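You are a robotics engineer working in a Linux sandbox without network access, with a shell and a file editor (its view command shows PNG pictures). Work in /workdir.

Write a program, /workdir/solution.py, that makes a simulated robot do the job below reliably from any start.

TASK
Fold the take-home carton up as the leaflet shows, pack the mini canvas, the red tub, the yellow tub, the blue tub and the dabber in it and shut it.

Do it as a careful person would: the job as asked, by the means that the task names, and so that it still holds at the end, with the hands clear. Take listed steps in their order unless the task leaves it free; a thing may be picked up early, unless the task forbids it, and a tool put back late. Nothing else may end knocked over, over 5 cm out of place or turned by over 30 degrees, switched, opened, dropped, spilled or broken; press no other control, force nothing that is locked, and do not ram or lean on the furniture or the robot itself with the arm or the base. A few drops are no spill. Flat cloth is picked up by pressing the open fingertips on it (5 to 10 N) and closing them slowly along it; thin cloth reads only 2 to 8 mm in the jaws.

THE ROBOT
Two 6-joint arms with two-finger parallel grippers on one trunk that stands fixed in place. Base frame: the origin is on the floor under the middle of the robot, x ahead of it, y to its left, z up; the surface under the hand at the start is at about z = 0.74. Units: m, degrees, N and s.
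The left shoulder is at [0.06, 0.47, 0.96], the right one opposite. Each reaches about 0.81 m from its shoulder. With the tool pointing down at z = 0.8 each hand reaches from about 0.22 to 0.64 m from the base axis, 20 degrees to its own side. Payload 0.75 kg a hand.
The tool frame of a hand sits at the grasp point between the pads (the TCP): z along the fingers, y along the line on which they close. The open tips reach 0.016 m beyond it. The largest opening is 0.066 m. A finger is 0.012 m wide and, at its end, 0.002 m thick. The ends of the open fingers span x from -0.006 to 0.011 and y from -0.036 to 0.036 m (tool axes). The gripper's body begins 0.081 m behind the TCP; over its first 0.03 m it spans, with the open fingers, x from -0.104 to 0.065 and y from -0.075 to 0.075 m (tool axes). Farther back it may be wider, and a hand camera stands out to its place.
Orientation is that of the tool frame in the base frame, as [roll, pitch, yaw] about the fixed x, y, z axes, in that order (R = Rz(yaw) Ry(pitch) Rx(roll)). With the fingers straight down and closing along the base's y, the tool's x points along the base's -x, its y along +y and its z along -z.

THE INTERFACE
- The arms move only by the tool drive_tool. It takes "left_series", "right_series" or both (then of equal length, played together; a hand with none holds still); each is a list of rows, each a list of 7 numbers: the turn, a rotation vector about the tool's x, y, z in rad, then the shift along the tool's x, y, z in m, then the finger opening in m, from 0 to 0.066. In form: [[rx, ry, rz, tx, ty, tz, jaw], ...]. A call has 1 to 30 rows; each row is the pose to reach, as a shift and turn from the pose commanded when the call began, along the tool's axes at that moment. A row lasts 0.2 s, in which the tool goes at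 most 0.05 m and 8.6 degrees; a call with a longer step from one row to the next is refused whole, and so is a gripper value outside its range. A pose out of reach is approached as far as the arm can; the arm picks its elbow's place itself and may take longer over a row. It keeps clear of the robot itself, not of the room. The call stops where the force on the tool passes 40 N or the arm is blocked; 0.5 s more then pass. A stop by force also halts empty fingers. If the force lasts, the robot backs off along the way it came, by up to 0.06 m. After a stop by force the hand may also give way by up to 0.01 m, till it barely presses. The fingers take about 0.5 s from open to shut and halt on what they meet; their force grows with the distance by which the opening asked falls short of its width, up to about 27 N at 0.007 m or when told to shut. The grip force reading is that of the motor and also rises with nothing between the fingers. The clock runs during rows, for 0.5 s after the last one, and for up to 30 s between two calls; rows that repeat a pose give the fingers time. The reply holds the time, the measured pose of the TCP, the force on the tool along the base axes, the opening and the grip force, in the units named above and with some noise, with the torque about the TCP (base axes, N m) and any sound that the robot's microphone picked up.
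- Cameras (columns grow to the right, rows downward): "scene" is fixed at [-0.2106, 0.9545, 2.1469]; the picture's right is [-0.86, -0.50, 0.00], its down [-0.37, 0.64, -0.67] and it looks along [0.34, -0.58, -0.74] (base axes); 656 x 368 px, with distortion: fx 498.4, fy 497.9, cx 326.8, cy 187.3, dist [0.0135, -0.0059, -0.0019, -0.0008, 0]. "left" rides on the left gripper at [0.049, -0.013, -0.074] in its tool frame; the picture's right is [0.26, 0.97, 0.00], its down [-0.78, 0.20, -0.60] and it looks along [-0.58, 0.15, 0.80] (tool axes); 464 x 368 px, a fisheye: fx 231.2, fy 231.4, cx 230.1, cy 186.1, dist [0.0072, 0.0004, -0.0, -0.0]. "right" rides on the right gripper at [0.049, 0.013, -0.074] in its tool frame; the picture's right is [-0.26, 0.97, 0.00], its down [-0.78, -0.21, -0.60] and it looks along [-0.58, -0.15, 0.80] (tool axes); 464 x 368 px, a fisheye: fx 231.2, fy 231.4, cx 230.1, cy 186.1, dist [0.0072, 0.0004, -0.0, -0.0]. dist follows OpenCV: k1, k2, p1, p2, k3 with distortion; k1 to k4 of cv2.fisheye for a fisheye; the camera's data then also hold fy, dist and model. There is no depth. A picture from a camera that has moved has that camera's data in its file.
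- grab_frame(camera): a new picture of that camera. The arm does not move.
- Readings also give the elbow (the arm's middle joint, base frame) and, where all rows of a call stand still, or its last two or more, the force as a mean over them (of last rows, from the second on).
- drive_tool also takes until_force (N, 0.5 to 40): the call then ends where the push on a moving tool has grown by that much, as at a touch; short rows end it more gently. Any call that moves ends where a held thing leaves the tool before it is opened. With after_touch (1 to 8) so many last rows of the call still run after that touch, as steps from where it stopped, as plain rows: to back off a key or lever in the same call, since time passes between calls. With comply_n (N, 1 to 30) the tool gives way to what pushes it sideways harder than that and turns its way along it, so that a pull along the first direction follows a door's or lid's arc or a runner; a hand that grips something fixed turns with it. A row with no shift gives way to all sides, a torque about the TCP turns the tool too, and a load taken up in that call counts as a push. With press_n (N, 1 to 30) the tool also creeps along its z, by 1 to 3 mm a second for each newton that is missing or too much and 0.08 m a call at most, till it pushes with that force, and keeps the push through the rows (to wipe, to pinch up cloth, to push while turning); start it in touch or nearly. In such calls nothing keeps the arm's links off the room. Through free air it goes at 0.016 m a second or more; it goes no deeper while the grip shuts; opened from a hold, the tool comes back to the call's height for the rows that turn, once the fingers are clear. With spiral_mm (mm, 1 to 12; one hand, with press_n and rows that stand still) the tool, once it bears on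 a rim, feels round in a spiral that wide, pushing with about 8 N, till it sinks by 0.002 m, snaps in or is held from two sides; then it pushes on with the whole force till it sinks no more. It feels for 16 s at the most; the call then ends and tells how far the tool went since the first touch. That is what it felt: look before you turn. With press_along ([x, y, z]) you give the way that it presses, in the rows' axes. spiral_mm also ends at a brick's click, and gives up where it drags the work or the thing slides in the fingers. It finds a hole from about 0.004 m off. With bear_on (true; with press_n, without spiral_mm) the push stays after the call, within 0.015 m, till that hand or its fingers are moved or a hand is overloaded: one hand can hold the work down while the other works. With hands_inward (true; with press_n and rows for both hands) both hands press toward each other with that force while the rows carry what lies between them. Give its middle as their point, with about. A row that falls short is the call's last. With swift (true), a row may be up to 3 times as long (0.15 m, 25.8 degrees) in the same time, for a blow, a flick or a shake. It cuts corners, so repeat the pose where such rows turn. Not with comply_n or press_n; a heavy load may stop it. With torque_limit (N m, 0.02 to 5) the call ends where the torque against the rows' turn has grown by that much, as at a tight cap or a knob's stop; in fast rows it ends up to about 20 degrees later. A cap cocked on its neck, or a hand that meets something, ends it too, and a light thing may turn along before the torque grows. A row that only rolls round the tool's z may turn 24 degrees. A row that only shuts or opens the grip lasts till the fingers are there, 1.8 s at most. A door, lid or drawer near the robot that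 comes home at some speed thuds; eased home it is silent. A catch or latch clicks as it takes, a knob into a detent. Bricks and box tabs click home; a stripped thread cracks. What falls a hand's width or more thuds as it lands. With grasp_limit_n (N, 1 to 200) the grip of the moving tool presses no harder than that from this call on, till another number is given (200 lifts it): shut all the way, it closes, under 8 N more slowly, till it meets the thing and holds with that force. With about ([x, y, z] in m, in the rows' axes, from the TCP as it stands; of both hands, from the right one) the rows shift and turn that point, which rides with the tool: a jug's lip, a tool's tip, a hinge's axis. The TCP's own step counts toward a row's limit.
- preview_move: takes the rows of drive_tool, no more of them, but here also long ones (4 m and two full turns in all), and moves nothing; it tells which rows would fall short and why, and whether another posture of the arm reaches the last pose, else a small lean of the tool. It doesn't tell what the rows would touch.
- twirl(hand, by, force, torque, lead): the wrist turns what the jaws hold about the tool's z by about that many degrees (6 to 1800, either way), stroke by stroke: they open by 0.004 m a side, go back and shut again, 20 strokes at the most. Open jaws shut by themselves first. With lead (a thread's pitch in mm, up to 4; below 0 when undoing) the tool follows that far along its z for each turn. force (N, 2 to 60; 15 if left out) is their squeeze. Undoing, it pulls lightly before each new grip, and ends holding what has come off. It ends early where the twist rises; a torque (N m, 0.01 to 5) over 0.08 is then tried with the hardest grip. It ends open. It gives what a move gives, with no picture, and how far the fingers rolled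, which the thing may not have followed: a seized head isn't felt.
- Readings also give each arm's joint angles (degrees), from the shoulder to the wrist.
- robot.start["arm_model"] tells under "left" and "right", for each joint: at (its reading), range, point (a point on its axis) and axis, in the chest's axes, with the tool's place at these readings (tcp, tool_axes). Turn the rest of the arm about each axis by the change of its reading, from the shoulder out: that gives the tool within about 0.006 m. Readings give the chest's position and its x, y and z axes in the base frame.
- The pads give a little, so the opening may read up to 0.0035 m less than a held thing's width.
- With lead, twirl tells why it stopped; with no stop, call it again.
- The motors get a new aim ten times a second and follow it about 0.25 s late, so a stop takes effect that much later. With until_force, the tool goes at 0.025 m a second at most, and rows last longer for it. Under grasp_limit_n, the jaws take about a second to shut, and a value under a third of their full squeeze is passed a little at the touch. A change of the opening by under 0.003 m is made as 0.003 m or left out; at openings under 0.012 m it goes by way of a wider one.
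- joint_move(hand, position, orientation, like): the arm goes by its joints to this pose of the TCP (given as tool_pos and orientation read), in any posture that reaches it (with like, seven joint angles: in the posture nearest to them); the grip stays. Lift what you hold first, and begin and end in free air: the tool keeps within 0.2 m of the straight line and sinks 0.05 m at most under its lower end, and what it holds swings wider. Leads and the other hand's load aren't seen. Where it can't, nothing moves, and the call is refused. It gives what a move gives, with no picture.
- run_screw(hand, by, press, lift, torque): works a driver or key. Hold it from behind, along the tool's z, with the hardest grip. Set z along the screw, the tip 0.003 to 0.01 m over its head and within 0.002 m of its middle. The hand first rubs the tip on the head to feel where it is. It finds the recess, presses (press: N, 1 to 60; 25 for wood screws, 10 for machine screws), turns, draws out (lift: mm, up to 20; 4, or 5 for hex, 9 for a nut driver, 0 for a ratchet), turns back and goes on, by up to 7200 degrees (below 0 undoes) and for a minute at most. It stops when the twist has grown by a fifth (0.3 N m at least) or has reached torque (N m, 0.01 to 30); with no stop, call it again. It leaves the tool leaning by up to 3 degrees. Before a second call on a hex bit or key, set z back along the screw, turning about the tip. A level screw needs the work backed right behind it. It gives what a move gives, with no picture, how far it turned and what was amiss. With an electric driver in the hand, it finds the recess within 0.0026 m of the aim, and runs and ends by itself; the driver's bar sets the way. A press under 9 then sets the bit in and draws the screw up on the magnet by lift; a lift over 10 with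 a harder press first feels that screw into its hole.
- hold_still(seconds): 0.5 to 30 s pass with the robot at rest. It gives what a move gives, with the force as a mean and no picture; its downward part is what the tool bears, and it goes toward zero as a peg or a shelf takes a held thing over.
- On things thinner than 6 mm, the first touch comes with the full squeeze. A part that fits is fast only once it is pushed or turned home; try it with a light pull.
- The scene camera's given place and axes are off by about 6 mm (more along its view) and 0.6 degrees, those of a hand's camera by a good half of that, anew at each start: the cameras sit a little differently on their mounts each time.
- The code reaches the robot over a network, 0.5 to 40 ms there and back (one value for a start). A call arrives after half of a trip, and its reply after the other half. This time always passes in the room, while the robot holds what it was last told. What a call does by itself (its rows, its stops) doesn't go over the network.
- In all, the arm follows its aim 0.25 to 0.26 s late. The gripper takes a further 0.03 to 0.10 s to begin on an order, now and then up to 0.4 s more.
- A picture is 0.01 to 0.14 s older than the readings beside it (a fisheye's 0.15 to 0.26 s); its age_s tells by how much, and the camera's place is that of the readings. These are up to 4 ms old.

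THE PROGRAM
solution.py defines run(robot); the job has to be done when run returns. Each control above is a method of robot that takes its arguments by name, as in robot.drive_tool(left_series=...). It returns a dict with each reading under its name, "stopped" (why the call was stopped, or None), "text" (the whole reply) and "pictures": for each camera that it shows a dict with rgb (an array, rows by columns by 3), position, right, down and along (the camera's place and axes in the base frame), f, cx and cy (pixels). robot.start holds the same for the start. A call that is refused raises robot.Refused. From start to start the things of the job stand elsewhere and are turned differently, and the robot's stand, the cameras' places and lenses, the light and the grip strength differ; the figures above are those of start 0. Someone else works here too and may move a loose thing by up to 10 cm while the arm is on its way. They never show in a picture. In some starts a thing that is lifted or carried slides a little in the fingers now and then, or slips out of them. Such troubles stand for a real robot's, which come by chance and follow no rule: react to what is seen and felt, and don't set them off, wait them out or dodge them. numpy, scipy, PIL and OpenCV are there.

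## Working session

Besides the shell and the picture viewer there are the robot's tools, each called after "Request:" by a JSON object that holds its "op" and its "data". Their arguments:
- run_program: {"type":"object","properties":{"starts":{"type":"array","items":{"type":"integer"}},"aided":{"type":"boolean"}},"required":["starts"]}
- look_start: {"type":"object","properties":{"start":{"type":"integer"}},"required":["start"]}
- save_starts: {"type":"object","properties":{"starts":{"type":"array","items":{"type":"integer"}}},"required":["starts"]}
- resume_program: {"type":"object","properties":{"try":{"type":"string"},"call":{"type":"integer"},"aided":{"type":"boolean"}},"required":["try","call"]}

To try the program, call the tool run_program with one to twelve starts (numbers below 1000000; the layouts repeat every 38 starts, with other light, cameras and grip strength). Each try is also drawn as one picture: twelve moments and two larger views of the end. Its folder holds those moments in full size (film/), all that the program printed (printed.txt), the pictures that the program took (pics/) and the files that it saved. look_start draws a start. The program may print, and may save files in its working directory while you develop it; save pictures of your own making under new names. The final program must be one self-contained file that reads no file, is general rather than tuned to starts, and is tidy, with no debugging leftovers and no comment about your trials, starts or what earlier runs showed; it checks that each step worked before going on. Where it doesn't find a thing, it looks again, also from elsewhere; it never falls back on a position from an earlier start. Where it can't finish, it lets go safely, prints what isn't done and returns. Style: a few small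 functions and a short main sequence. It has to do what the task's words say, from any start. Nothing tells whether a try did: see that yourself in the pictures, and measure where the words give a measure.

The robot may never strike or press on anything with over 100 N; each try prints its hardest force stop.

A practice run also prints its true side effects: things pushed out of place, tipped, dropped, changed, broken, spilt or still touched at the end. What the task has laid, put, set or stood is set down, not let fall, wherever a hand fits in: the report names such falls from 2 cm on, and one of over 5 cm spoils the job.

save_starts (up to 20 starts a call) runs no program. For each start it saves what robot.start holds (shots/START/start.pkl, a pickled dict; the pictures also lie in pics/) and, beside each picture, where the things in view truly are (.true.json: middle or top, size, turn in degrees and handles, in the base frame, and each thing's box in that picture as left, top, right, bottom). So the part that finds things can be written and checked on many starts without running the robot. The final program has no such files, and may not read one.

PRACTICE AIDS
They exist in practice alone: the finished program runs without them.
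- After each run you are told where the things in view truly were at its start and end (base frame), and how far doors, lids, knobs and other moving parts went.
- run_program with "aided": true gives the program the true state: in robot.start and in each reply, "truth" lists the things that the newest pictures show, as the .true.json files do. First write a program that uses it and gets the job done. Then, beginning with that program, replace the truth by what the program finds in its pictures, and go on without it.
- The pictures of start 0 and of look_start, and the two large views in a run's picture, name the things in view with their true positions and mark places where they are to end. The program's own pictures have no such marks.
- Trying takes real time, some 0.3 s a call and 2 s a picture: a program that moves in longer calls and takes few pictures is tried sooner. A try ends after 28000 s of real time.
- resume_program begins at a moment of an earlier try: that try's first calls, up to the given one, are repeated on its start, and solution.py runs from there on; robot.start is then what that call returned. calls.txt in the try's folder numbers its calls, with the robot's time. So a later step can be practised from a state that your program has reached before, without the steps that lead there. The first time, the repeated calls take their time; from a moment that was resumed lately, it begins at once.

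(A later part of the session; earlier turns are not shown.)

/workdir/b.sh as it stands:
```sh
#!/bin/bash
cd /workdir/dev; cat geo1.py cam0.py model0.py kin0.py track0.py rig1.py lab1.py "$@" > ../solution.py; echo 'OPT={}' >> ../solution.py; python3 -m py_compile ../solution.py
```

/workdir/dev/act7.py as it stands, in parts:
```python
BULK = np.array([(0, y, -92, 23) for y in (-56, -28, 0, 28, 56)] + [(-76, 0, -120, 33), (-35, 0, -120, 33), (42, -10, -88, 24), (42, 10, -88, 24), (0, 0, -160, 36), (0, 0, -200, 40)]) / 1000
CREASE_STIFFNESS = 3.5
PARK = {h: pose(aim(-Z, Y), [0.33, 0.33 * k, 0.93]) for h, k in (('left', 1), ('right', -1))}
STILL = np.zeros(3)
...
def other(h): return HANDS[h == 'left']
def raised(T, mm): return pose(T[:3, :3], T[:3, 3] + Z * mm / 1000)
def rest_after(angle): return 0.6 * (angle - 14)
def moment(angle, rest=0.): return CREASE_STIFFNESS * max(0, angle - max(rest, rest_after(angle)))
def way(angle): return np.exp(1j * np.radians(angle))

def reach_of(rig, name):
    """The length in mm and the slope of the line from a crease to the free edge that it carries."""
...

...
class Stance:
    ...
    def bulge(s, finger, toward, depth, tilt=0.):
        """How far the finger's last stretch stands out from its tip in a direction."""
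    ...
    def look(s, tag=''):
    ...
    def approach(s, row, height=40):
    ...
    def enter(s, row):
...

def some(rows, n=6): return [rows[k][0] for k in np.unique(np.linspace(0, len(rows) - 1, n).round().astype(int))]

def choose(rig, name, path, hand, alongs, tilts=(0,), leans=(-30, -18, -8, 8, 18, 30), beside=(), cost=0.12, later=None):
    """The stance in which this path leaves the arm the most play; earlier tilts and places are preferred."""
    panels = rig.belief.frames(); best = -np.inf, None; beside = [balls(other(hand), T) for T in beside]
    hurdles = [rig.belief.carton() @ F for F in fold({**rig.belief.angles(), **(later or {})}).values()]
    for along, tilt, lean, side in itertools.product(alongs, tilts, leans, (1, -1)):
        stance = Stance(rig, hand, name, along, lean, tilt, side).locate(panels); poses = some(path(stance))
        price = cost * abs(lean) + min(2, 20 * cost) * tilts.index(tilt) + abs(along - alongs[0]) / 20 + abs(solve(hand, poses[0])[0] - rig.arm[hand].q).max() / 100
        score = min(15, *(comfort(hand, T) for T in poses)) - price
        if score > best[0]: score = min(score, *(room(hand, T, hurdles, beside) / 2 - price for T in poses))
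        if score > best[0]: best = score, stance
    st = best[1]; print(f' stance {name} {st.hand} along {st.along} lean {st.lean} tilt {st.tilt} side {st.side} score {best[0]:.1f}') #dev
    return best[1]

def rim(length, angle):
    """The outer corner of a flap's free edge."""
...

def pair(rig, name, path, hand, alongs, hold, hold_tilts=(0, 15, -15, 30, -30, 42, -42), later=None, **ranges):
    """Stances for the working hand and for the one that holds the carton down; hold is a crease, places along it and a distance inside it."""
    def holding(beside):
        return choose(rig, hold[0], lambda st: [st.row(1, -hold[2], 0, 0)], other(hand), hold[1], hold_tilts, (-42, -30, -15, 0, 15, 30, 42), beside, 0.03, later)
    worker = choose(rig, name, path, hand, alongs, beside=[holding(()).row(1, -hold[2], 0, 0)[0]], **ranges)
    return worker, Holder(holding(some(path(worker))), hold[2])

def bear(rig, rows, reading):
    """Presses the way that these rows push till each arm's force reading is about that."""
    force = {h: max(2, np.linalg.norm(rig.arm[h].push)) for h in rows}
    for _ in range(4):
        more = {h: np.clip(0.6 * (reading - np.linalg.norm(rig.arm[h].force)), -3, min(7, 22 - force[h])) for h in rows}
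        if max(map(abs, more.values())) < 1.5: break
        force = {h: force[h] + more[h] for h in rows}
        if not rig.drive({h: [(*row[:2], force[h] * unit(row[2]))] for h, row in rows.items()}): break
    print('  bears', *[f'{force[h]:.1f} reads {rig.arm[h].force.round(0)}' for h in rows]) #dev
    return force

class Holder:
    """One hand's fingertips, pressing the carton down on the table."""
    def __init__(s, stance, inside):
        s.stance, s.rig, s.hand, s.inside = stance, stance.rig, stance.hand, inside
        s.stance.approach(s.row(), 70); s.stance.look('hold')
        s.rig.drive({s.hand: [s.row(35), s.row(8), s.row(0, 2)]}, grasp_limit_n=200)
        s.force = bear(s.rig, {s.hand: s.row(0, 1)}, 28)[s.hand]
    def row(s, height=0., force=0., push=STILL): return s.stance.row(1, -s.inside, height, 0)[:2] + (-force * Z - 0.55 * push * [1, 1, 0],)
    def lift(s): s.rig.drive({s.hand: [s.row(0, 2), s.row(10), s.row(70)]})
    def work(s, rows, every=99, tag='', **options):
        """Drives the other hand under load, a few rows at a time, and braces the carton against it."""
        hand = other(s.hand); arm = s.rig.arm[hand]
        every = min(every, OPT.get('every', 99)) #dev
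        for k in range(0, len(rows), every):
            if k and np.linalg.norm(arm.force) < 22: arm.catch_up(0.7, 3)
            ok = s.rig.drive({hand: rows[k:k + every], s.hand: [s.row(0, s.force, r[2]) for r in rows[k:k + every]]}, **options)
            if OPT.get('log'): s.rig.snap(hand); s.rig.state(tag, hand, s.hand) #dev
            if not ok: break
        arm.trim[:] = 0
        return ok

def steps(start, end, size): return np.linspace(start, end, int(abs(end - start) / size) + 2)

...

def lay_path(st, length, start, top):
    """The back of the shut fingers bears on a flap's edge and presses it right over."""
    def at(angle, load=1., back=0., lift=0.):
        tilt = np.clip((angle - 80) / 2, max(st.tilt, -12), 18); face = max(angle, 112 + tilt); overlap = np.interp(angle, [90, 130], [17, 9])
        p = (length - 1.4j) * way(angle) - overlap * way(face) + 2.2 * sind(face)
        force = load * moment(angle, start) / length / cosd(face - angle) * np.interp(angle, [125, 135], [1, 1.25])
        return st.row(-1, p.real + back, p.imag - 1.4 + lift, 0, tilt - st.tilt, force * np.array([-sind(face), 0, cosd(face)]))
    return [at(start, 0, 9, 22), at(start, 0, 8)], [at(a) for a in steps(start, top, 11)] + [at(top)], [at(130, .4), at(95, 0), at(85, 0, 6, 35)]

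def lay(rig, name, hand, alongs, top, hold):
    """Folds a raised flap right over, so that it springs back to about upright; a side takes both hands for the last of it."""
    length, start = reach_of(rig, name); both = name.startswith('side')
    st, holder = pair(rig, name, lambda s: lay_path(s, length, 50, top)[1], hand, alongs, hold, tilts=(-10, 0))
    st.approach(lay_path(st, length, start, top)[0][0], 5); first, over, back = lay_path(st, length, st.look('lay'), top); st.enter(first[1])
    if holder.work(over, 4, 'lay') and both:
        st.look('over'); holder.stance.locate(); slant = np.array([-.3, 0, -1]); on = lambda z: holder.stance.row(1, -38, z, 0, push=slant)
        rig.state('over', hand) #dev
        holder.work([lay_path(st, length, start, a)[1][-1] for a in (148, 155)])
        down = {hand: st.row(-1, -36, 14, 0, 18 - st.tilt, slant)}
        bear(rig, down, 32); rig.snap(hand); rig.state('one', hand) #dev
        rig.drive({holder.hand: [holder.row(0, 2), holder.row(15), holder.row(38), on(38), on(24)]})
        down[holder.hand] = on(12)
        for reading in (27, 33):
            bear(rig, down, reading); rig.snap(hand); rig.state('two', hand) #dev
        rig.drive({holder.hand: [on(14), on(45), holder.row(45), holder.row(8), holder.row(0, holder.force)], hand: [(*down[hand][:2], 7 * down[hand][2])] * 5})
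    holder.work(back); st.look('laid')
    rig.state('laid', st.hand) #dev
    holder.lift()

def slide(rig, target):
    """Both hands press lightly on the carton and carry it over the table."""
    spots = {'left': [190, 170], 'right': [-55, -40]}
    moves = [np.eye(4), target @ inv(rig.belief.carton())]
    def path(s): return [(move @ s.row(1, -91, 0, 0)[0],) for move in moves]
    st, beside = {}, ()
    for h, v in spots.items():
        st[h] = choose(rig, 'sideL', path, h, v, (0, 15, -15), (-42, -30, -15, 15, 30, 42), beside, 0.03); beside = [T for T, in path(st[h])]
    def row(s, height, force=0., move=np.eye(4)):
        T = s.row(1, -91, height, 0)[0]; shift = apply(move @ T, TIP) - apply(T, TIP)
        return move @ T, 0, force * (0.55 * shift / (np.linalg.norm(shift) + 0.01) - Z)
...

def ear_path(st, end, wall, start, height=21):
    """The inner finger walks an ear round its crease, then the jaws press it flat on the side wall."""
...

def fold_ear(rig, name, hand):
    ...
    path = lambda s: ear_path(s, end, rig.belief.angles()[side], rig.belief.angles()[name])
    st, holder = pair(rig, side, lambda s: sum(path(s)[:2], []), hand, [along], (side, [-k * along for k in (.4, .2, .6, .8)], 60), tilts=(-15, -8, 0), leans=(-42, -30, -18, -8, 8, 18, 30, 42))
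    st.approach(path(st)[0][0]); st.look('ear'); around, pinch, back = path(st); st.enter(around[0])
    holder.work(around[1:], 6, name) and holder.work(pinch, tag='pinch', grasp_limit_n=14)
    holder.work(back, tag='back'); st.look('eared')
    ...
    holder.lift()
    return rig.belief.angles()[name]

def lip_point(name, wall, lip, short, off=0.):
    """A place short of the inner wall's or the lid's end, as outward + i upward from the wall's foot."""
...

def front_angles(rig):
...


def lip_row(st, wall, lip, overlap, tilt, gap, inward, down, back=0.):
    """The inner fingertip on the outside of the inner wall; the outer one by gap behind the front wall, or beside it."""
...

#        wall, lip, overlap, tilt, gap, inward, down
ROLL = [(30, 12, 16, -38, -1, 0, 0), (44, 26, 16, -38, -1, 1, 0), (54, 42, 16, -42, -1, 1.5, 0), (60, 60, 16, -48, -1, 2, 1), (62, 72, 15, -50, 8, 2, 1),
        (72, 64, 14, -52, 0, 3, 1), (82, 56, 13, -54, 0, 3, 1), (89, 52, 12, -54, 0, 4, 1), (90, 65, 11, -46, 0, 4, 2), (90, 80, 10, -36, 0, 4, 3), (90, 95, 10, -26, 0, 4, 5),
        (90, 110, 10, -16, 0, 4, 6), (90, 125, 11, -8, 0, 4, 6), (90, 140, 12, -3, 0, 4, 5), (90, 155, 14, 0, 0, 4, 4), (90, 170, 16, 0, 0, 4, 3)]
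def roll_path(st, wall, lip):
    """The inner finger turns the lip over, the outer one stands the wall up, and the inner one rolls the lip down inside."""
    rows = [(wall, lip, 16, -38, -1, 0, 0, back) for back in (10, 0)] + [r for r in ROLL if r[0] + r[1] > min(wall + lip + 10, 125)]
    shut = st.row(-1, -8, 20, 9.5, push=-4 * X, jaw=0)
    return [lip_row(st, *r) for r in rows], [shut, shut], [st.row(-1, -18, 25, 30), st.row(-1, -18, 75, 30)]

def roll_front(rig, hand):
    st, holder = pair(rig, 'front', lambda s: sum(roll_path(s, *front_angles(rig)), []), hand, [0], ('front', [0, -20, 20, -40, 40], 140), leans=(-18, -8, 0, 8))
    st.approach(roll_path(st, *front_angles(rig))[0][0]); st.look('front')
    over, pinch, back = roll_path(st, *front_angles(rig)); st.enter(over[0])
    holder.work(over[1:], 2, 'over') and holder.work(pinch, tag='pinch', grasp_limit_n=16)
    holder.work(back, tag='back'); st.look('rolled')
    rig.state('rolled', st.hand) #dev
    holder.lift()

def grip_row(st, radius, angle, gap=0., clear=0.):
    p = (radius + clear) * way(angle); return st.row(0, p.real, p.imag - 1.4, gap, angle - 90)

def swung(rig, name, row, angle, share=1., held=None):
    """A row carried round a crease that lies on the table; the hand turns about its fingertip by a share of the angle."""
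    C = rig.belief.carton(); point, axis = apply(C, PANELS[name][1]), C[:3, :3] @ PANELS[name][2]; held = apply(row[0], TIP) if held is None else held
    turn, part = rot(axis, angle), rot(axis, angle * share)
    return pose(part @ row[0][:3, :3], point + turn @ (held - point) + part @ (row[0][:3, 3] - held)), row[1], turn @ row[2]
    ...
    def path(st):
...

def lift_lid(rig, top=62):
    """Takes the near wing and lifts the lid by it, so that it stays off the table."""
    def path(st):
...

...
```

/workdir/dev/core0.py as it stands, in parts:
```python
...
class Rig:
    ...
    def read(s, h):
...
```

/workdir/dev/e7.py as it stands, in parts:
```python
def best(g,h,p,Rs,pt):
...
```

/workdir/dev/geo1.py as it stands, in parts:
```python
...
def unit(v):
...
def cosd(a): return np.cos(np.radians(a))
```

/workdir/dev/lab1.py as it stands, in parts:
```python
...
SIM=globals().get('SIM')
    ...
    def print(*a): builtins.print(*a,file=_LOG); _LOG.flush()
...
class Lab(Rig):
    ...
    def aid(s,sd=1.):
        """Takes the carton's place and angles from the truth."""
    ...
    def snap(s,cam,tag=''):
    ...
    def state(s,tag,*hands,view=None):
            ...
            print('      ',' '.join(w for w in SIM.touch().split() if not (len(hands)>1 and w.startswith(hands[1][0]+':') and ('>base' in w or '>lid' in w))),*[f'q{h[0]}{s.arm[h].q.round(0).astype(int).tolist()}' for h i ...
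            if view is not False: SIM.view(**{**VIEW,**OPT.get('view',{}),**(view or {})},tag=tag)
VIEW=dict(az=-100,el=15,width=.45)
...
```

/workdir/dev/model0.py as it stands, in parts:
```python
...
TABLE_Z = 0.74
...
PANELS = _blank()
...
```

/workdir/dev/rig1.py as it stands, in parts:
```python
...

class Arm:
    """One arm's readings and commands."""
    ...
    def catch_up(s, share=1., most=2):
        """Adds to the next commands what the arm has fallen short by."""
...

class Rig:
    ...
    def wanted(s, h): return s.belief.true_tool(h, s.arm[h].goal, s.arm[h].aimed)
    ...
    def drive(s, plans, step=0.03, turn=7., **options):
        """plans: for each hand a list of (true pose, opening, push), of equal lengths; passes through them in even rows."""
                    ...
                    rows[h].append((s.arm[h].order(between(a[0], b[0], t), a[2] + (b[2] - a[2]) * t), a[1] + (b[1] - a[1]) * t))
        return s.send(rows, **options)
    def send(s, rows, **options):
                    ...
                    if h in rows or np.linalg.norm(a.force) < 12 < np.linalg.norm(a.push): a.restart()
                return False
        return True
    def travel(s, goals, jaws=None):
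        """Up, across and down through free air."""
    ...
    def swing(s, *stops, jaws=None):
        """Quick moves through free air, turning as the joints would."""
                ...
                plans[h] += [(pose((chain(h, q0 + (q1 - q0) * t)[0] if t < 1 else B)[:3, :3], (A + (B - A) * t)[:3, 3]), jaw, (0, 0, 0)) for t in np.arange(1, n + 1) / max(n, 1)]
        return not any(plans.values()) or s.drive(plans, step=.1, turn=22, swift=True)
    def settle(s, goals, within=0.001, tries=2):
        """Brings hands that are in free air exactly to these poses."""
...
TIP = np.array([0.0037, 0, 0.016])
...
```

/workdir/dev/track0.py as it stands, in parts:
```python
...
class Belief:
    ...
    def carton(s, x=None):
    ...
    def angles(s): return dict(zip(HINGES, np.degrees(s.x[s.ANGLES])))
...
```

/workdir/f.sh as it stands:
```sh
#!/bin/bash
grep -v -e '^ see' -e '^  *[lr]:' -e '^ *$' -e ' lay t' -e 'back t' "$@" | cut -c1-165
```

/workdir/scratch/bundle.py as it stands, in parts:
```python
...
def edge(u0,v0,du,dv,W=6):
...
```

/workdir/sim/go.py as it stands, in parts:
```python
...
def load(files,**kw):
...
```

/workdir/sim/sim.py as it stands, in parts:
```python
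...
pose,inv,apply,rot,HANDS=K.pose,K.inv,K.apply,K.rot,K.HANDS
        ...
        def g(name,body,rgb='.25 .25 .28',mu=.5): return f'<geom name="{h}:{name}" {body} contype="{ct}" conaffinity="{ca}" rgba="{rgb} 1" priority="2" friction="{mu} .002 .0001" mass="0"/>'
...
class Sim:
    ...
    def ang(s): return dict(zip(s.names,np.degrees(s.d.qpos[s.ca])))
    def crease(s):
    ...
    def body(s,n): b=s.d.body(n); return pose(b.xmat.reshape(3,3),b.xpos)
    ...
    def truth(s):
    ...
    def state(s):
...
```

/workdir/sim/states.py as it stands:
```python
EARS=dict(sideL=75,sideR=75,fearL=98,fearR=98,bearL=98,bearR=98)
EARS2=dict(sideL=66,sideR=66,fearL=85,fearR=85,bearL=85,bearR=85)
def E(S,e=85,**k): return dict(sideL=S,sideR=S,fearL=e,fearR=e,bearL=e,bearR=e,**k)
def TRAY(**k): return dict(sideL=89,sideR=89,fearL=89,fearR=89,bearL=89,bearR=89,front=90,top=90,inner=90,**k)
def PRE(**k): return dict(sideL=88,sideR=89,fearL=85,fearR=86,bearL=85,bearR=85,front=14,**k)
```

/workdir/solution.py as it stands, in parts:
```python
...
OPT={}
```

```bash
cd /workdir; python3 - <<'E'
s=open('dev/act7.py').read()
s=s.replace("spots = {'left': [190, 170], 'right': [-55, -40]}","spots = {'left': [347 if rig.belief.angles()['flap'] < 3 else 300], 'right': [-173 if abs(rig.belief.angles()['front']) < 3 else -50]}")
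open('dev/act7.py','w').write(s)
E
cat > sim/batch.py <<'E'
"""python3 sim/batch.py files 'base kw' 'var1' 'var2' ... ; prints lines matching GREP for each"""
import sys,io,os,re,contextlib,time; sys.path.insert(0,'/workdir/sim')
os.environ['OMP_NUM_THREADS']=os.environ['OPENBLAS_NUM_THREADS']='1'
from multiprocessing import Pool
from go import *
import cv2; cv2.setNumThreads(1)
def one(a):
    k,var=a; kw={**eval('dict(%s)'%sys.argv[2]),**eval('dict(%s)'%var)}; kw.pop('cols',0); out=io.StringIO()
    opts=dict(kw.pop('opts',{}),**kw.pop('o',{}),noview=1)
    with contextlib.redirect_stdout(out):
        s,ns=load(sys.argv[1].split(','),opts=opts,**kw); ns['run'](s)
    open(f'/workdir/scratch/batch{k}.txt','w').write(out.getvalue())
    C=s.body('base'); pat=os.environ.get('GREP','^[A-Z]{3}|Error|!!')
    lines=[l[:int(os.environ.get('W',150))] for l in out.getvalue().split('\n') if re.search(pat,l)]
    return f'--{k} {var}: t={s.d.time:.0f} at {C[:2,3].round(3)} {np.degrees(np.arctan2(C[1,0],C[0,0])):.0f} peak {s.peak:.0f} '+' '.join(f'{n}={a:.0f}' for n,a in s.ang().items() if abs(a)>1.5)+''.join('\n   '+l for l in lines)
if __name__=='__main__':
    with Pool(2) as p:
        for r in p.imap(one,list(enumerate(sys.argv[3:]))): print(r,flush=True)
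E
sed -i "s/if view is not False: SIM.view/if view is not False and not OPT.get('noview'): SIM.view/" dev/lab1.py
cat > dev/i0.py <<'E'
def main(g):
    g.swing(PARK); slide(g,pose(np.eye(3),[.39,-.08,TABLE_Z]))
E
python3 sim/batch.py act7,i0 "off=1,edge=.22,mu_f=.55" "C=(.42,-.06,10)" "C=(.484,-.184,19)" "C=(.442,-.051,-16),seed=1" "C=(.422,-.07,35),seed=2" "C=(.345,-.093,7),seed=3" "C=(.40,-.08,8),seed=4"
```

```text
--0 C=(.42,-.06,10): t=9 at [ 0.413 -0.073] 5 peak 19 
--1 C=(.484,-.184,19): t=11 at [ 0.445 -0.123] 10 peak 16 
--2 C=(.442,-.051,-16),seed=1: t=10 at [ 0.419 -0.071] -9 peak 16 
--3 C=(.422,-.07,35),seed=2: t=11 at [ 0.408 -0.071] 18 peak 19 
--4 C=(.345,-.093,7),seed=3: t=9 at [ 0.373 -0.079] 4 peak 24 
--5 C=(.40,-.08,8),seed=4: t=9 at [ 0.399 -0.078] 4 peak 21 
```

```bash
cd /workdir; cat >> sim/states.py <<'E'
def CAM(S=94,e=-40,**k): return dict(sideL=S,sideR=S,fearL=e,fearR=e,bearL=e,bearR=e,**k)
E
cat > dev/i2.py <<'E'
def main(g):
    g.swing(PARK)
    for n in OPT.get('ears',('fearR','bearR','fearL','bearL')):
        fold_ear(g,n,'right' if n[0]=='f' else 'left'); g.aid(); print('EAR',n,g.truth[n]['now'],g.truth['carton'])
E
python3 sim/go.py act7,i2 "C=(.375,-.06,0),off=1,edge=.22,cols=6,mu_f=.6,fold=CAM(),opts=dict(ears=['fearR'],log=1,every=2,view=dict(az=-60,el=50,at=(90,-100,30),width=.25,size=(220,180)))" | grep -v -e '^ see' | cut -c1-170; ./f.sh runs/031_start10/log.txt | grep -A12 "mark .* sideR" | cut -c1-170 | head -30
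```

```text
 stance sideR left along 55.98 lean -15 tilt 0 side 1 score 12.9
 stance sideR right along -93.3 lean 18 tilt -15 side 1 score 10.0
 stance sideR left along 55.98 lean -15 tilt 0 side 1 score 12.7
  bears 15.3 reads [-6.  8. 25.]
#11 fearR t=10.3 | r [129 -124  25] e[0 0 1] F[5 3 -6] gap 12.0/0 | hold 25 | sideL=94 fearL=-40 bearL=-40 sideR=95 fearR=-31 bearR=-40 | [0.375, -0.06, 0.742] 0 0
        
#13 fearR t=11.2 | r [105 -136  23] e[0 -0 0] F[5 3 -6] gap 12.0/0 | hold 25 | sideR=101 fearR=-9 | [0.375, -0.06, 0.742] 0 0
       r:m>fearR[0,0,0] 
#15 fearR t=12.1 | r [96 -135  19] e[2 -3 0] F[6 2 -6] gap 30.1/0 | hold 25 | sideR=104 fearR=9 | [0.375, -0.06, 0.742] 0 0
       r:m>fearR[-1,1,-1] top>fearR[0,0,1] 
#17 fearR t=13.0 | r [99 -135  20] e[12 -11  3] F[8 -1 -4] gap 43.1/0 | hold 25 | front=-2 sideR=109 | [0.375, -0.06, 0.742] 0 0
       r:m>fearR[-4,3,-2] top>fearR[1,0,7] 
#19 fearR t=13.9 | r [94 -123  18] e[12 -12  4] F[1 -10 10] gap 51.4/0 | hold 24 | front=-6 top=2 inner=3 sideR=136 fearR=8 | [0.375, -0.06, 0.743] 0 1
       r:m>fearR[-6,6,-5] base>fearR[0,0,4] front>fearR[0,0,4] top>fearR[-3,0,9] inner>fearR[-1,1,0] 
#21 fearR t=14.8 | r [84 -89 21] e[6 5 6] F[2 -8 10] gap 47.3/0 | hold 23 | front=-0 top=0 inner=0 sideR=145 fearR=-5 bearR=-42 | [0.373, -0.059, 0.742] -1 0
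       r:m>fearR[-6,4,-6] base>fearR[0,4,53] base>bearR[0,0,4] front>fearR[-2,2,6] 
#23 fearR t=15.7 | r [79 -76 21] e[3 1 5] F[2 -8 12] gap 40.7/0 | hold 23 | fearR=-9 bearR=-44 | [0.373, -0.059, 0.741] -1 0
       r:m>sideR[-6,5,-7] base>fearR[0,0,68] base>bearR[0,0,5] front>fearR[0,0,1] 
#25 fearR t=16.4 | r [78 -71 21] e[0 0 4] F[1 -9 14] gap 37.6/0 | hold 23 | | [0.373, -0.058, 0.741] -1 0
       r:m>sideR[-5,6,-10] base>fearR[0,1,77] base>bearR[0,0,5] front>fearR[0,0,1] 
#27 pinch t=17.3 | r [91 -56 23] e[-1 2 0] F[-3 -3 5] gap 0.0/14 | hold 23 | sideR=99 fearR=-3 bearR=-41 | [0.373, -0.058, 0.742] -1 0
        
#29 back t=18.2 | r [82 -80 23] e[6 6 8] F[6 5 -4] gap 42.8/0 | hold 23 | sideR=143 | [0.373, -0.058, 0.742] -1 0
       r:m>sideR[-2,-2,-3] base>fearR[0,0,11] front>fearR[0,0,1] 
#31 back t=19.3 | r [79 -115  49] e[-4 -5 -5] F[5 4 -7] gap 51.9/0 | hold 23 | sideR=96 | [0.372, -0.058, 0.742] -1 0
        
#32 eared t=19.5 | r [79 -114  49] e[-4 -5 -5] F[5 4 -7] gap 51.9/0 | | [0.372, -0.058, 0.742] -1 0
       l:p>base[2,-3,-13] l:m>base[1,-3,-16] 
EAR fearR -2.6 {'name': 'take-home carton', 'centre': [0.372, -0.058, 0.742], 'yaw': -1, 'tilt': 0}
== mark 33 end
wall 18.2 peak 26
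== mark 159 sideR
 stance sideR left along 37.32 lean -15 tilt 15 side 1 score 13.0
 stance sideR right along -93.3 lean 18 tilt -8 side 1 score 10.6
 stance sideR left along 37.32 lean -15 tilt 15 side 1 score 13.0
  bears 8.4 reads [-8. 10. 23.]
   !! 170 stopped in row 3 (right hand): the arm was blocked (hand on something outside); 
#172 eared t=181.9 | r [113 -102  62] e[0 -4 4] F[8 6 -3] gap 51.8/0 | fearR=5 | [0.361, -0.062, 0.741] -9.0 0
== mark 173 fearR
 stance sideL left along 190 lean -15 tilt 0 side -1 score 14.4
 stance sideL right along -55 lean -15 tilt 0 side -1 score 14.3
#181 slid to [0.37 -0.06] t=191.0 | l [-7 192 66] e[-2 -1 2] F[0 -0 -5] gap 0.0/26 | | [0.368, -0.058, 0.742] -2.0 0
 stance sideR left along 55.98 lean -15 tilt 0 side 1 score 13.4
 stance sideR right along -93.3 lean 18 tilt -15 side 1 score 12.4
```

```bash
cd /workdir; cp dev/rig1.py dev/rig2.py; python3 - <<'E'
s=open('dev/rig2.py').read()
s=s.replace('''                return False
        return True
''','''                raise Upset(s.last['stopped'])
''')
s=s.replace("        return s.send(rows, **options)","        s.send(rows, **options)")
s=s.replace("        return not any(plans.values()) or s.drive(plans, step=.1, turn=22, swift=True)","        if any(plans.values()): s.drive(plans, step=.1, turn=22, swift=True)")
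s=s.replace("class Arm:","class Upset(Exception):\n    \"\"\"A step did not go as planned.\"\"\"\n\nclass Arm:")
open('dev/rig2.py','w').write(s)
E
sed -i 's/rig1.py/rig2.py/' b.sh; sed -i "s/'rig1')/'rig2')/" sim/go.py
python3 - <<'E'
s=open('/workdir/dev/act7.py').read()
head=s[:s.index('def pair(')]
head=head.replace("CREASE_STIFFNESS = 3.5\n","CREASE_MOMENT = 170.\n")
head=head.replace('''def rest_after(angle): return 0.6 * (angle - 14)
def moment(angle, rest=0.): return CREASE_STIFFNESS * max(0, angle - max(rest, rest_after(angle)))
''','''def rest_after(angle): return 0.6 * (angle - 14)
def moment(angle, rest=0.): return CREASE_MOMENT * np.clip((angle - rest) / (14 + max(rest, 0) / 1.5), 0, 1)
''')
head=head.replace("    st = best[1]; print(","    best[1].score = best[0]\n    st = best[1]; print(")
body='''def pair(rig, name, path, hand, alongs, hold, hold_tilts=(0, 15, -15, 30, -30, 42, -42), later=None, **ranges):
    """Stances for the working hand and for the one that holds the carton down; hold is a crease, places along it and a distance inside it."""
    inside = hold[2] if callable(hold[2]) else lambda st: hold[2]
    spot = lambda st: [st.row(1, -inside(st), 0, 0)]
    holding = lambda beside: choose(rig, hold[0], spot, other(hand), hold[1], hold_tilts, (-42, -30, -15, 0, 15, 30, 42), beside, 0.03, later)
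    worker = choose(rig, name, path, hand, alongs, beside=[spot(holding(()))[0][0]], **ranges); holder = holding(some(path(worker)))
    if OPT.get('score'): raise Scored(worker.score, holder.score) #dev
    return worker, Holder(holder, inside(holder))
class Scored(Exception): pass #dev

def bear(rig, rows, reading):
    """Presses the way that these rows push till each arm's force reading is about that."""
    force = {h: max(2, np.linalg.norm(rig.arm[h].push)) for h in rows}
    for _ in range(4):
        more = {h: np.clip(0.6 * (reading - np.linalg.norm(rig.arm[h].force)), -3, min(7, 22 - force[h])) for h in rows}
        if max(map(abs, more.values())) < 1.5: break
        force = {h: force[h] + more[h] for h in rows}
        rig.drive({h: [(*row[:2], force[h] * unit(row[2]))] for h, row in rows.items()})
    print('  bears', *[f'{force[h]:.1f} reads {rig.arm[h].force.round(0)}' for h in rows]) #dev
    return force

class Holder:
    """One hand's fingertips, pressing the carton down on the table."""
    def __init__(s, stance, inside):
        s.stance, s.rig, s.hand, s.inside = stance, stance.rig, stance.hand, inside
        s.stance.approach(s.row(), 70); s.stance.look('hold')
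        s.rig.drive({s.hand: [s.row(35), s.row(8), s.row(0, 4)]}, grasp_limit_n=200)
        s.force = bear(s.rig, {s.hand: s.row(0, 1)}, 27)[s.hand]
    def row(s, height=0., force=0., push=STILL): return s.stance.row(1, -s.inside, height, 0)[:2] + (-force * Z - 0.55 * push * [1, 1, 0],)
    def lift(s): s.rig.drive({s.hand: [s.row(0, 2), s.row(10), s.row(70)]})
    def work(s, rows, every=99, tag='', **options):
        """Drives the other hand under load, a few rows at a time, and braces the carton against it."""
        hand = other(s.hand); arm = s.rig.arm[hand]
        every = min(every, OPT.get('every', 99)) #dev
        for k in range(0, len(rows), every):
            if k and np.linalg.norm(arm.force) < 22: arm.catch_up(0.7, 3)
            s.rig.drive({hand: rows[k:k + every], s.hand: [s.row(0, s.force, r[2]) for r in rows[k:k + every]]}, **options)
            if OPT.get('log'): s.rig.snap(hand); s.rig.state(tag, hand, s.hand) #dev
        arm.trim[:] = 0

def steps(start, end, size): return np.linspace(start, end, int(abs(end - start) / size) + 2)

def moved(move, row, push=STILL): return move @ row[0], row[1], move[:3, :3] @ row[2] + push

def slide(rig, target):
    """Puts a fingertip into each of the flat blank's two notches and takes it over the table between them."""
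    def row(st, across, height, squeeze=0., press=0.):
        return st.row(0, np.interp(across, [104, 121], [55, 63]), height, 0, y=-st.end * (across - 121), push=np.array([0, st.end * squeeze, -press]))
    move = target @ inv(rig.belief.carton()); st, beside = {}, ()
    for hand, end in (('left', 1), ('right', -1)):
        path = lambda s: [moved(m, s.row(0, 60, 0, 0)) for m in (np.eye(4), move)]
        st[hand] = choose(rig, 'back', path, hand, [121 * end], (0, -12 * end, -24 * end, -34 * end), (-30, -15, 0, 15, 30), beside, 0.08)
        st[hand].end, beside = end, some(path(st[hand]))
    if OPT.get('score'): raise Scored(*[s.score for s in st.values()]) #dev
    rig.travel({h: row(s, 121, 50)[0] for h, s in st.items()}, dict.fromkeys(HANDS, 0))
    for s in st.values(): s.look('slide')
    move = target @ inv(rig.belief.carton())
    rig.drive({h: [row(s, 121, 10)] for h, s in st.items()}, grasp_limit_n=200); rig.settle({h: row(s, 121, 10)[0] for h, s in st.items()}, 0.003, 1)
    rig.drive({h: [row(s, 121, -2.8, 0, 1), row(s, 112, -2.8, 1, 2), row(s, 104, -2.8, 2, 2)] for h, s in st.items()})
    drag = {h: unit((move @ rig.wanted(h) - rig.wanted(h))[:3, 3]) for h in st}
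    rig.drive({h: [moved(move, row(s, 104, -2.8, 2, 2), drag[h])] for h, s in st.items()}, step=0.012, turn=2.5)
    if SIM: rig.snap('left'); rig.state('moved', 'left'); rig.state('moved', 'right') #dev
    rig.drive({h: [moved(move, row(s, *at)) for at in ((108, -1), (116, 4), (116, 50))] for h, s in st.items()})
    st['left'].look('slid')
    rig.state(f'slid to {target[:2, 3]}', 'left') #dev

def grip_row(st, radius, angle, gap=0., clear=0.):
    p = (radius + clear) * way(angle); return st.row(0, p.real, p.imag - 1.4, gap, angle - 90)

def carry(rig, target):
    """Takes the carton by a standing wall and draws it over the table."""
    def path(st):
        angle = rig.belief.angles()[st.name]; move = target @ inv(rig.belief.carton()); held = grip_row(st, 26, angle)
        lifted = lambda m: moved(pose(np.eye(3), 0.003 * Z) @ m, held)
        return [grip_row(st, 26, angle, 30)], [held] * 2, [lifted(np.eye(4)), lifted(move), moved(move, held)], [moved(move, grip_row(st, 26, angle, 30, c)) for c in (0, 50)]
    walls = [n for n in ('sideL', 'sideR') if rig.belief.angles()[n] > 55]
    st = max((choose(rig, n, lambda s: sum(path(s), []), h, [along], cost=0.05) for n in walls for h, along in (('right', 20), ('left', 45))), key=lambda s: s.score)
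    if OPT.get('score'): raise Scored(st.score) #dev
    st.approach(path(st)[0][0]); st.look('carry'); first, grip, over, off = path(st); st.enter(first[0])
    rig.drive({st.hand: grip}, grasp_limit_n=16); rig.drive({st.hand: over}, step=0.015, turn=3); rig.drive({st.hand: off}); st.look('carried')
    rig.state(f'carried to {target[:2, 3]}', st.hand) #dev

def swung(rig, name, row, angle, share=1., held=None):
    """A row carried round a crease that lies on the table; the hand turns about its fingertip by a share of the angle."""
    C = rig.belief.carton(); point, axis = apply(C, PANELS[name][1]), C[:3, :3] @ PANELS[name][2]; held = apply(row[0], TIP) if held is None else held
    turn, part = rot(axis, angle), rot(axis, angle * share)
    return pose(part @ row[0][:3, :3], point + turn @ (held - point) + part @ (row[0][:3, 3] - held)), row[1], turn @ row[2]

def scoop_row(st, length, start, angle, inward=0., down=0., back=0., lift=0.):
    """The outer finger's pad against a flap's cut edge, the tip a little below it."""
    overlap = max(min(13, rim(length, max(0, start))[1] + 2.8), np.interp(angle, [42, 72], [0, 13])); x, z = rim(length, max(0, angle))
    return st.row(1, x + back + overlap * np.tan(np.radians(max(-12, angle - 90))), z - overlap + lift, 62, push=np.array([-inward, 0, -down]))

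def tip_up(rig, name, edge, hand, alongs, hold, top=36, share=.5, force=5.):
    """Holds a flap flat and lifts the blank's opposite edge by friction, which starts that flap's crease."""
    length, start = reach_of(rig, edge); arm = rig.arm[hand]
    def arc(st, angles, push):
        row = scoop_row(st, length, start, start, push)
        return [swung(rig, name, row, -a, share, apply(row[0], TIP + [0, st.side * 0.031, 0])) for a in angles]
    st, holder = pair(rig, edge, lambda s: arc(s, (0, top / 2, top), 0), hand, alongs, hold, tilts=(-7,), leans=(-16, -8, 0, 8, 16), cost=0.8)
    at = lambda *a, **k: scoop_row(st, length, start, start, *a, **k)
    st.approach(at(back=5, lift=5)); start = st.look('tip')
    st.enter(at(back=6, lift=5)); start = st.look('low'); st.enter(at(back=5, lift=4))
    holder.work([at(0, 1, 4), at(0, 2, -1), at(force + 1, 2), at(force + 1, 2)]); push = force + 1
    msg = f'TIP {name} lean {st.lean} F{force} sh{share} g{arm.grip}' #dev
    for angles in np.array_split(np.r_[0, .5, 1, 2, np.arange(4, top + 1, 4)], 3):
        push += np.clip(0.8 * (force - arm.grip), -2, 2.5); holder.work(arc(st, angles, push))
        rig.snap(hand); msg += f" [{angles[-1]:.0f}: {rig.truth[name]['now']} g{arm.grip}]" #dev
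        if arm.grip < 1: break
    else: holder.work(arc(st, np.linspace(top - 6, 8, 4), .7 * push))
    holder.work([(raised(rig.wanted(hand), 3 if k else 0) + pose(np.zeros((3, 3)), st.frame[:3, 0] * 0.012) - np.diag([0, 0, 0, 1]), arm.jaw, STILL) for k in (0, 1)])
    holder.lift(); rig.drive({hand: [at(back=8, lift=45)]}); st.look('tipped')
    print(msg, '->', rig.truth[name]['now'], rig.truth['carton']['centre'], rig.truth['carton']['yaw']) #dev

def rock(rig, name, handle, hand, alongs, hold, top=38, share=1.):
    """Holds a panel flat and tips the rest of the carton up by a standing flap, which starts that panel's crease."""
    def path(st):
        angle = rig.belief.angles()[handle]; held = grip_row(st, 24, angle)
        arc = lambda *angles: [swung(rig, name, held, -a, share) for a in angles]
        return [grip_row(st, 24, angle, 30)], [held] * 2, arc(*np.linspace(5, top, 6), top * .7, top * .35), arc(4, 0) + [grip_row(st, 24, angle, 30), grip_row(st, 24, angle, 30, 50)]
    st, holder = pair(rig, handle, lambda s: sum(path(s), []), hand, alongs, hold, leans=(-30, -18, -8, 8, 18, 30), hold_tilts=(0, -15, 15))
    st.approach(path(st)[0][0]); st.look('rock'); first, grip, up, down = path(st); st.enter(first[0])
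    holder.work(grip, grasp_limit_n=12, tag='grip'); holder.work(up, 99, 'rock'); holder.lift()
    rig.drive({st.hand: down}); st.look('rocked')
    rig.state('rocked', st.hand) #dev

def scoop(rig, name, hand, alongs, hold):
    """Gets under a started flap's edge and stands it up."""
    length, start = reach_of(rig, name); arm = rig.arm[hand]
    st, holder = pair(rig, name, lambda s: [scoop_row(s, length, 0, a) for a in (0, 45, 100)], hand, alongs, hold, tilts=(-7,), leans=(-25, -16, -8, 0, 8, 16, 25), cost=0.3)
    at = lambda *a, **k: scoop_row(st, length, start, *a, **k)
    st.approach(at(start, back=5, lift=5)); start = st.look('scoop')
    for attempt in range(3):
        if start > 38: break
        push = np.interp(start, [2, 20], [8.5, 5]); down = 1.5 * (start < 12)
        st.enter(at(start, back=6, lift=4))
        holder.work([at(start, 0, down, 4), at(start, 0, down, -1), at(start, push, down), at(start, push, down)])
        g0 = arm.grip #dev
        holder.work([at(start + a, push) for a in (2, 5, 9, 13, 17, 22)]); g1 = arm.grip
        if arm.grip > 0.8:
            holder.work([at(a, np.interp(a, [22, 45, 70], [push, .7 * push, 3.5])) for a in steps(start + 28, 100, 7)], 6)
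            holder.work([st.row(1, 12, length, 62), st.row(1, 25, length + 14, 62), st.row(1, length + 8, length + 10, 62)])
        else: holder.work([at(start + 30, 0, 0, 4), at(start + 20, 0, 0, 14, 3)])
        before, start = start, st.look('scooped')
        t = rig.truth['carton']; print(f'SCOOP {st.name} lean {st.lean} F{push:.0f} g{g0} {g1} {before:.1f} -> {start:.1f}', t['centre'][:2], t['yaw']) #dev
    holder.lift()

'''
lay=s[s.index('def lay_path'):s.index('def slide(')]
lay=lay.replace("    if holder.work(over, 4, 'lay') and both:\n","    holder.work(over, 4, 'lay')\n    if both:\n")
ear=s[s.index('def ear_path'):s.index('def lip_point')]
ear=ear.replace("(side, [-k * along for k in (.4, .2, .6, .8)], 60), tilts","(side, [-k * along for k in (.6, .4, .8)], prop), (0, -15, 12), tilts")
ear=ear.replace("    st, holder = pair(rig, side","    prop = lambda s: 1.4 + s.bulge(1, X, 46 / cosd(s.lean)) - 47 * cosd(84)\n    st, holder = pair(rig, side")
ear=ear.replace("holder.work(around[1:], 6, name) and holder.work(","holder.work(around[1:], 6, name); holder.work(")
ear=ear.replace("    return rig.belief.angles()[name]\n","")
lip=s[s.index('def lip_point'):s.index('#        wall, lip')]
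roll='''#        wall, lip, overlap, tilt, gap, inward, down
ROLL = [(30, 12, 16, -38, -1, 0, 0), (44, 26, 16, -38, -1, 1, 0), (54, 42, 16, -42, -1, 1.5, 0), (60, 60, 16, -48, -1, 2, 1), (62, 72, 15, -50, 8, 2, 1),
        (72, 64, 14, -52, 0, 3, 1), (82, 56, 13, -54, 0, 3, 1), (89, 52, 12, -54, 0, 4, 1), (90, 65, 11, -46, 0, 4, 2), (90, 80, 10, -36, 0, 4, 3), (90, 95, 10, -26, 0, 4, 4),
        (90, 110, 10, -16, 0, 4, 4), (90, 125, 10, -8, 0, 4, 4), (90, 138, 9, -4, 0, 4, 3), (90, 146, 7, -2, 0, 3, 2)]
def roll_path(st, wall, lip):
    """The inner finger turns the lip over, the outer one stands the wall up, and the inner one rolls the lip down inside and hooks its edge."""
    rows = [(wall, lip, 16, -38, -1, 0, 0, back) for back in (10, 0)] + [r for r in ROLL if r[0] + r[1] > min(wall + lip + 10, 125)]
    hook = [st.row(-1, -34, 7, 36, push=-2 * Z), st.row(-1, -33, 0, 35, push=-3 * Z)]
    shut = lambda z, push, gap=9.6, jaw=0: st.row(-1, -8.2, z, gap, push=np.array(push), jaw=jaw)
    return [lip_row(st, *r) for r in rows] + hook, shut, [st.row(-1, -18, 25, 30), st.row(-1, -18, 75, 30)]

def roll_front(rig, hand):
    arm = rig.arm[hand]; path = lambda s: roll_path(s, *front_angles(rig))
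    st, holder = pair(rig, 'front', lambda s: path(s)[0], hand, [0], ('front', [0, -20, 20, -40, 40], 150), leans=(-18, -8, 0, 8))
    st.approach(path(st)[0][0]); st.look('front')
    over, shut, back = path(st); st.enter(over[0])
    holder.work(over[1:], 2, 'over')
    holder.work([st.row(-1, -22, 1, 23.5, jaw=0), shut(1.5, (0, 0, 0)), shut(1.5, (0, 0, 0))], tag='pinch', grasp_limit_n=OPT.get('G', 24))
    holder.work([shut(0, (0, 0, -4), jaw=9.)] * 2, tag='ease')
    holder.work([shut(2, (0, 0, 0), jaw=12), shut(14, (0, 0, 0), jaw=12), shut(14, (0, 0, 0))], tag='regrip', grasp_limit_n=8)
    holder.work([shut(8, (0, 0, -8)), shut(4, (0, 0, -12))], tag='press')
    holder.work(back, tag='back'); st.look('rolled')
    rig.state('rolled', st.hand) #dev
    holder.lift()

'''
rest=s[s.index('def lift_lid'):]
open('/workdir/dev/act8.py','w').write(head+body+lay+ear+lip+roll+rest)
E
cat > dev/i3.py <<'E'
def main(g):
    g.swing(PARK); OPT['log']=OPT.get('log',1); roll_front(g,'right')
E
python3 sim/batch.py act8,i0 "off=1,edge=.2,mu_f=.55" "C=(.42,-.06,10)" "C=(.484,-.184,19)" "C=(.442,-.051,-16),seed=1" "C=(.422,-.07,35),seed=2" "C=(.345,-.093,7),seed=3" "C=(.495,-.158,17),seed=4"
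GREP='EAR|Error|Upset|!!' W=60 python3 sim/batch.py act8,i2 "off=1,edge=.2,mu_f=.55,C=(.385,-.06,0)" "fold=CAM()" "fold=CAM(97,-45),seed=1,mu_c=.7"
GREP='pinch|ease|regrip|press|click|Error|Upset|!!' python3 sim/batch.py act8,i3 "off=1,edge=.2,C=(.40,-.06,0),fold=PRE()" "mu_f=.55" "mu_f=.9,seed=1"
```

```text
--0 C=(.42,-.06,10): t=10 at [ 0.397 -0.081] 0 peak 15 
--1 C=(.484,-.184,19): t=10 at [ 0.396 -0.081] -0 peak 16 
--2 C=(.442,-.051,-16),seed=1: t=10 at [ 0.406 -0.077] 1 peak 16 
--3 C=(.422,-.07,35),seed=2: t=11 at [ 0.376 -0.069] 1 peak 16 
--4 C=(.345,-.093,7),seed=3: t=11 at [ 0.389 -0.081] -1 peak 15 
--5 C=(.495,-.158,17),seed=4: t=11 at [ 0.401 -0.08 ] 1 peak 16 
--0 fold=CAM(): t=50 at [ 0.377 -0.06 ] -1 peak 44 sideL=91 fearL=68 bearL=-40 sideR=92 fearR=95 bearR=95
   EAR fearR 97.7 {'name': 'take-home carton', 'centre': [0.384
   EAR bearR 96.4 {'name': 'take-home carton', 'centre': [0.385
      !! 41 right hand out of reach: row 1 joint 5 at its end [
      !! 42 right hand out of reach: row 1 posture [  59.   17.
       fold_ear(g,n,'right' if n[0]=='f' else 'left'); g.aid();
       raise Upset(s.last['stopped'])
   Upset: force
--1 fold=CAM(97,-45),seed=1,mu_c=.7: t=70 at [ 0.372 -0.061] -1 peak 25 sideL=92 fearL=96 bearL=96 sideR=92 fearR=95 bearR=95
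   EAR fearR 97.8 {'name': 'take-home carton', 'centre': [0.385
   EAR bearR 96.2 {'name': 'take-home carton', 'centre': [0.386
   EAR fearL 101.5 {'name': 'take-home carton', 'centre': [0.37
   EAR bearL 96.5 {'name': 'take-home carton', 'centre': [0.372
--0 mu_f=.55: t=27 at [ 0.4  -0.06] -0 peak 25 front=89 top=70 inner=108 sideL=90 fearL=90 bearL=85 sideR=90 fearR=90 bearR=85
   #29 pinch t=20.4 | r [-6 -94  5] e[-1 1 -1] F[2 4 -6] gap 8.0/24 | hold 22 | front=89 top=68 inner=112 | [0.4, -0.059, 0.741] 0 0
   #31 ease t=21.3 | r [-6 -93  5] e[-1 1 1] F[1 3 2] gap 9.6/2 | hold 22 | top=79 inner=100 | [0.4, -0.059, 0.742] 0 0
   #33 regrip t=22.8 | r [-7 -93 12] e[-2 1 -6] F[4  5 -11] gap 10.4/8 | hold 22 | top=70 inner=108 | [0.4, -0.06, 0.742] 0 0
   #35 press t=23.7 | r [-8 -93  5] e[-3 1 -4] F[-2 0 16] gap 10.3/8 | hold 22 | | [0.4, -0.06, 0.741] 0 0
--1 mu_f=.9,seed=1: t=27 at [ 0.406 -0.081] -3 peak 25 front=72 top=53 inner=67 back=7 lid=6 sideL=90 fearL=88 bearL=85 sideR=90 fearR=88 bearR=85
   #29 pinch t=20.4 | r [-5 -82  4] e[-3 10 -1] F[4 8 -8] gap 30.1/24 | hold 22 | top=57 inner=90 | [0.399, -0.061, 0.742] -1 0
   #31 ease t=21.3 | r [-5 -82  4] e[-3 10 0] F[2 6 0] gap 29.5/24 | hold 22 | | [0.399, -0.061, 0.741] -1 0
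   #33 regrip t=22.8 | r [-5 -82  8] e[-7  7 -10] F[4  9 -14] gap 30.3/8 | hold 21 | top=60 inner=88 | [0.397, -0.064, 0.744] -2 1
   #35 press t=23.7 | r [-6 -82  5] e[-8 6 -4] F[-3 1 16] gap 29.7/8 | hold 21 | top=63 | [0.397, -0.065, 0.741] -2 0
```

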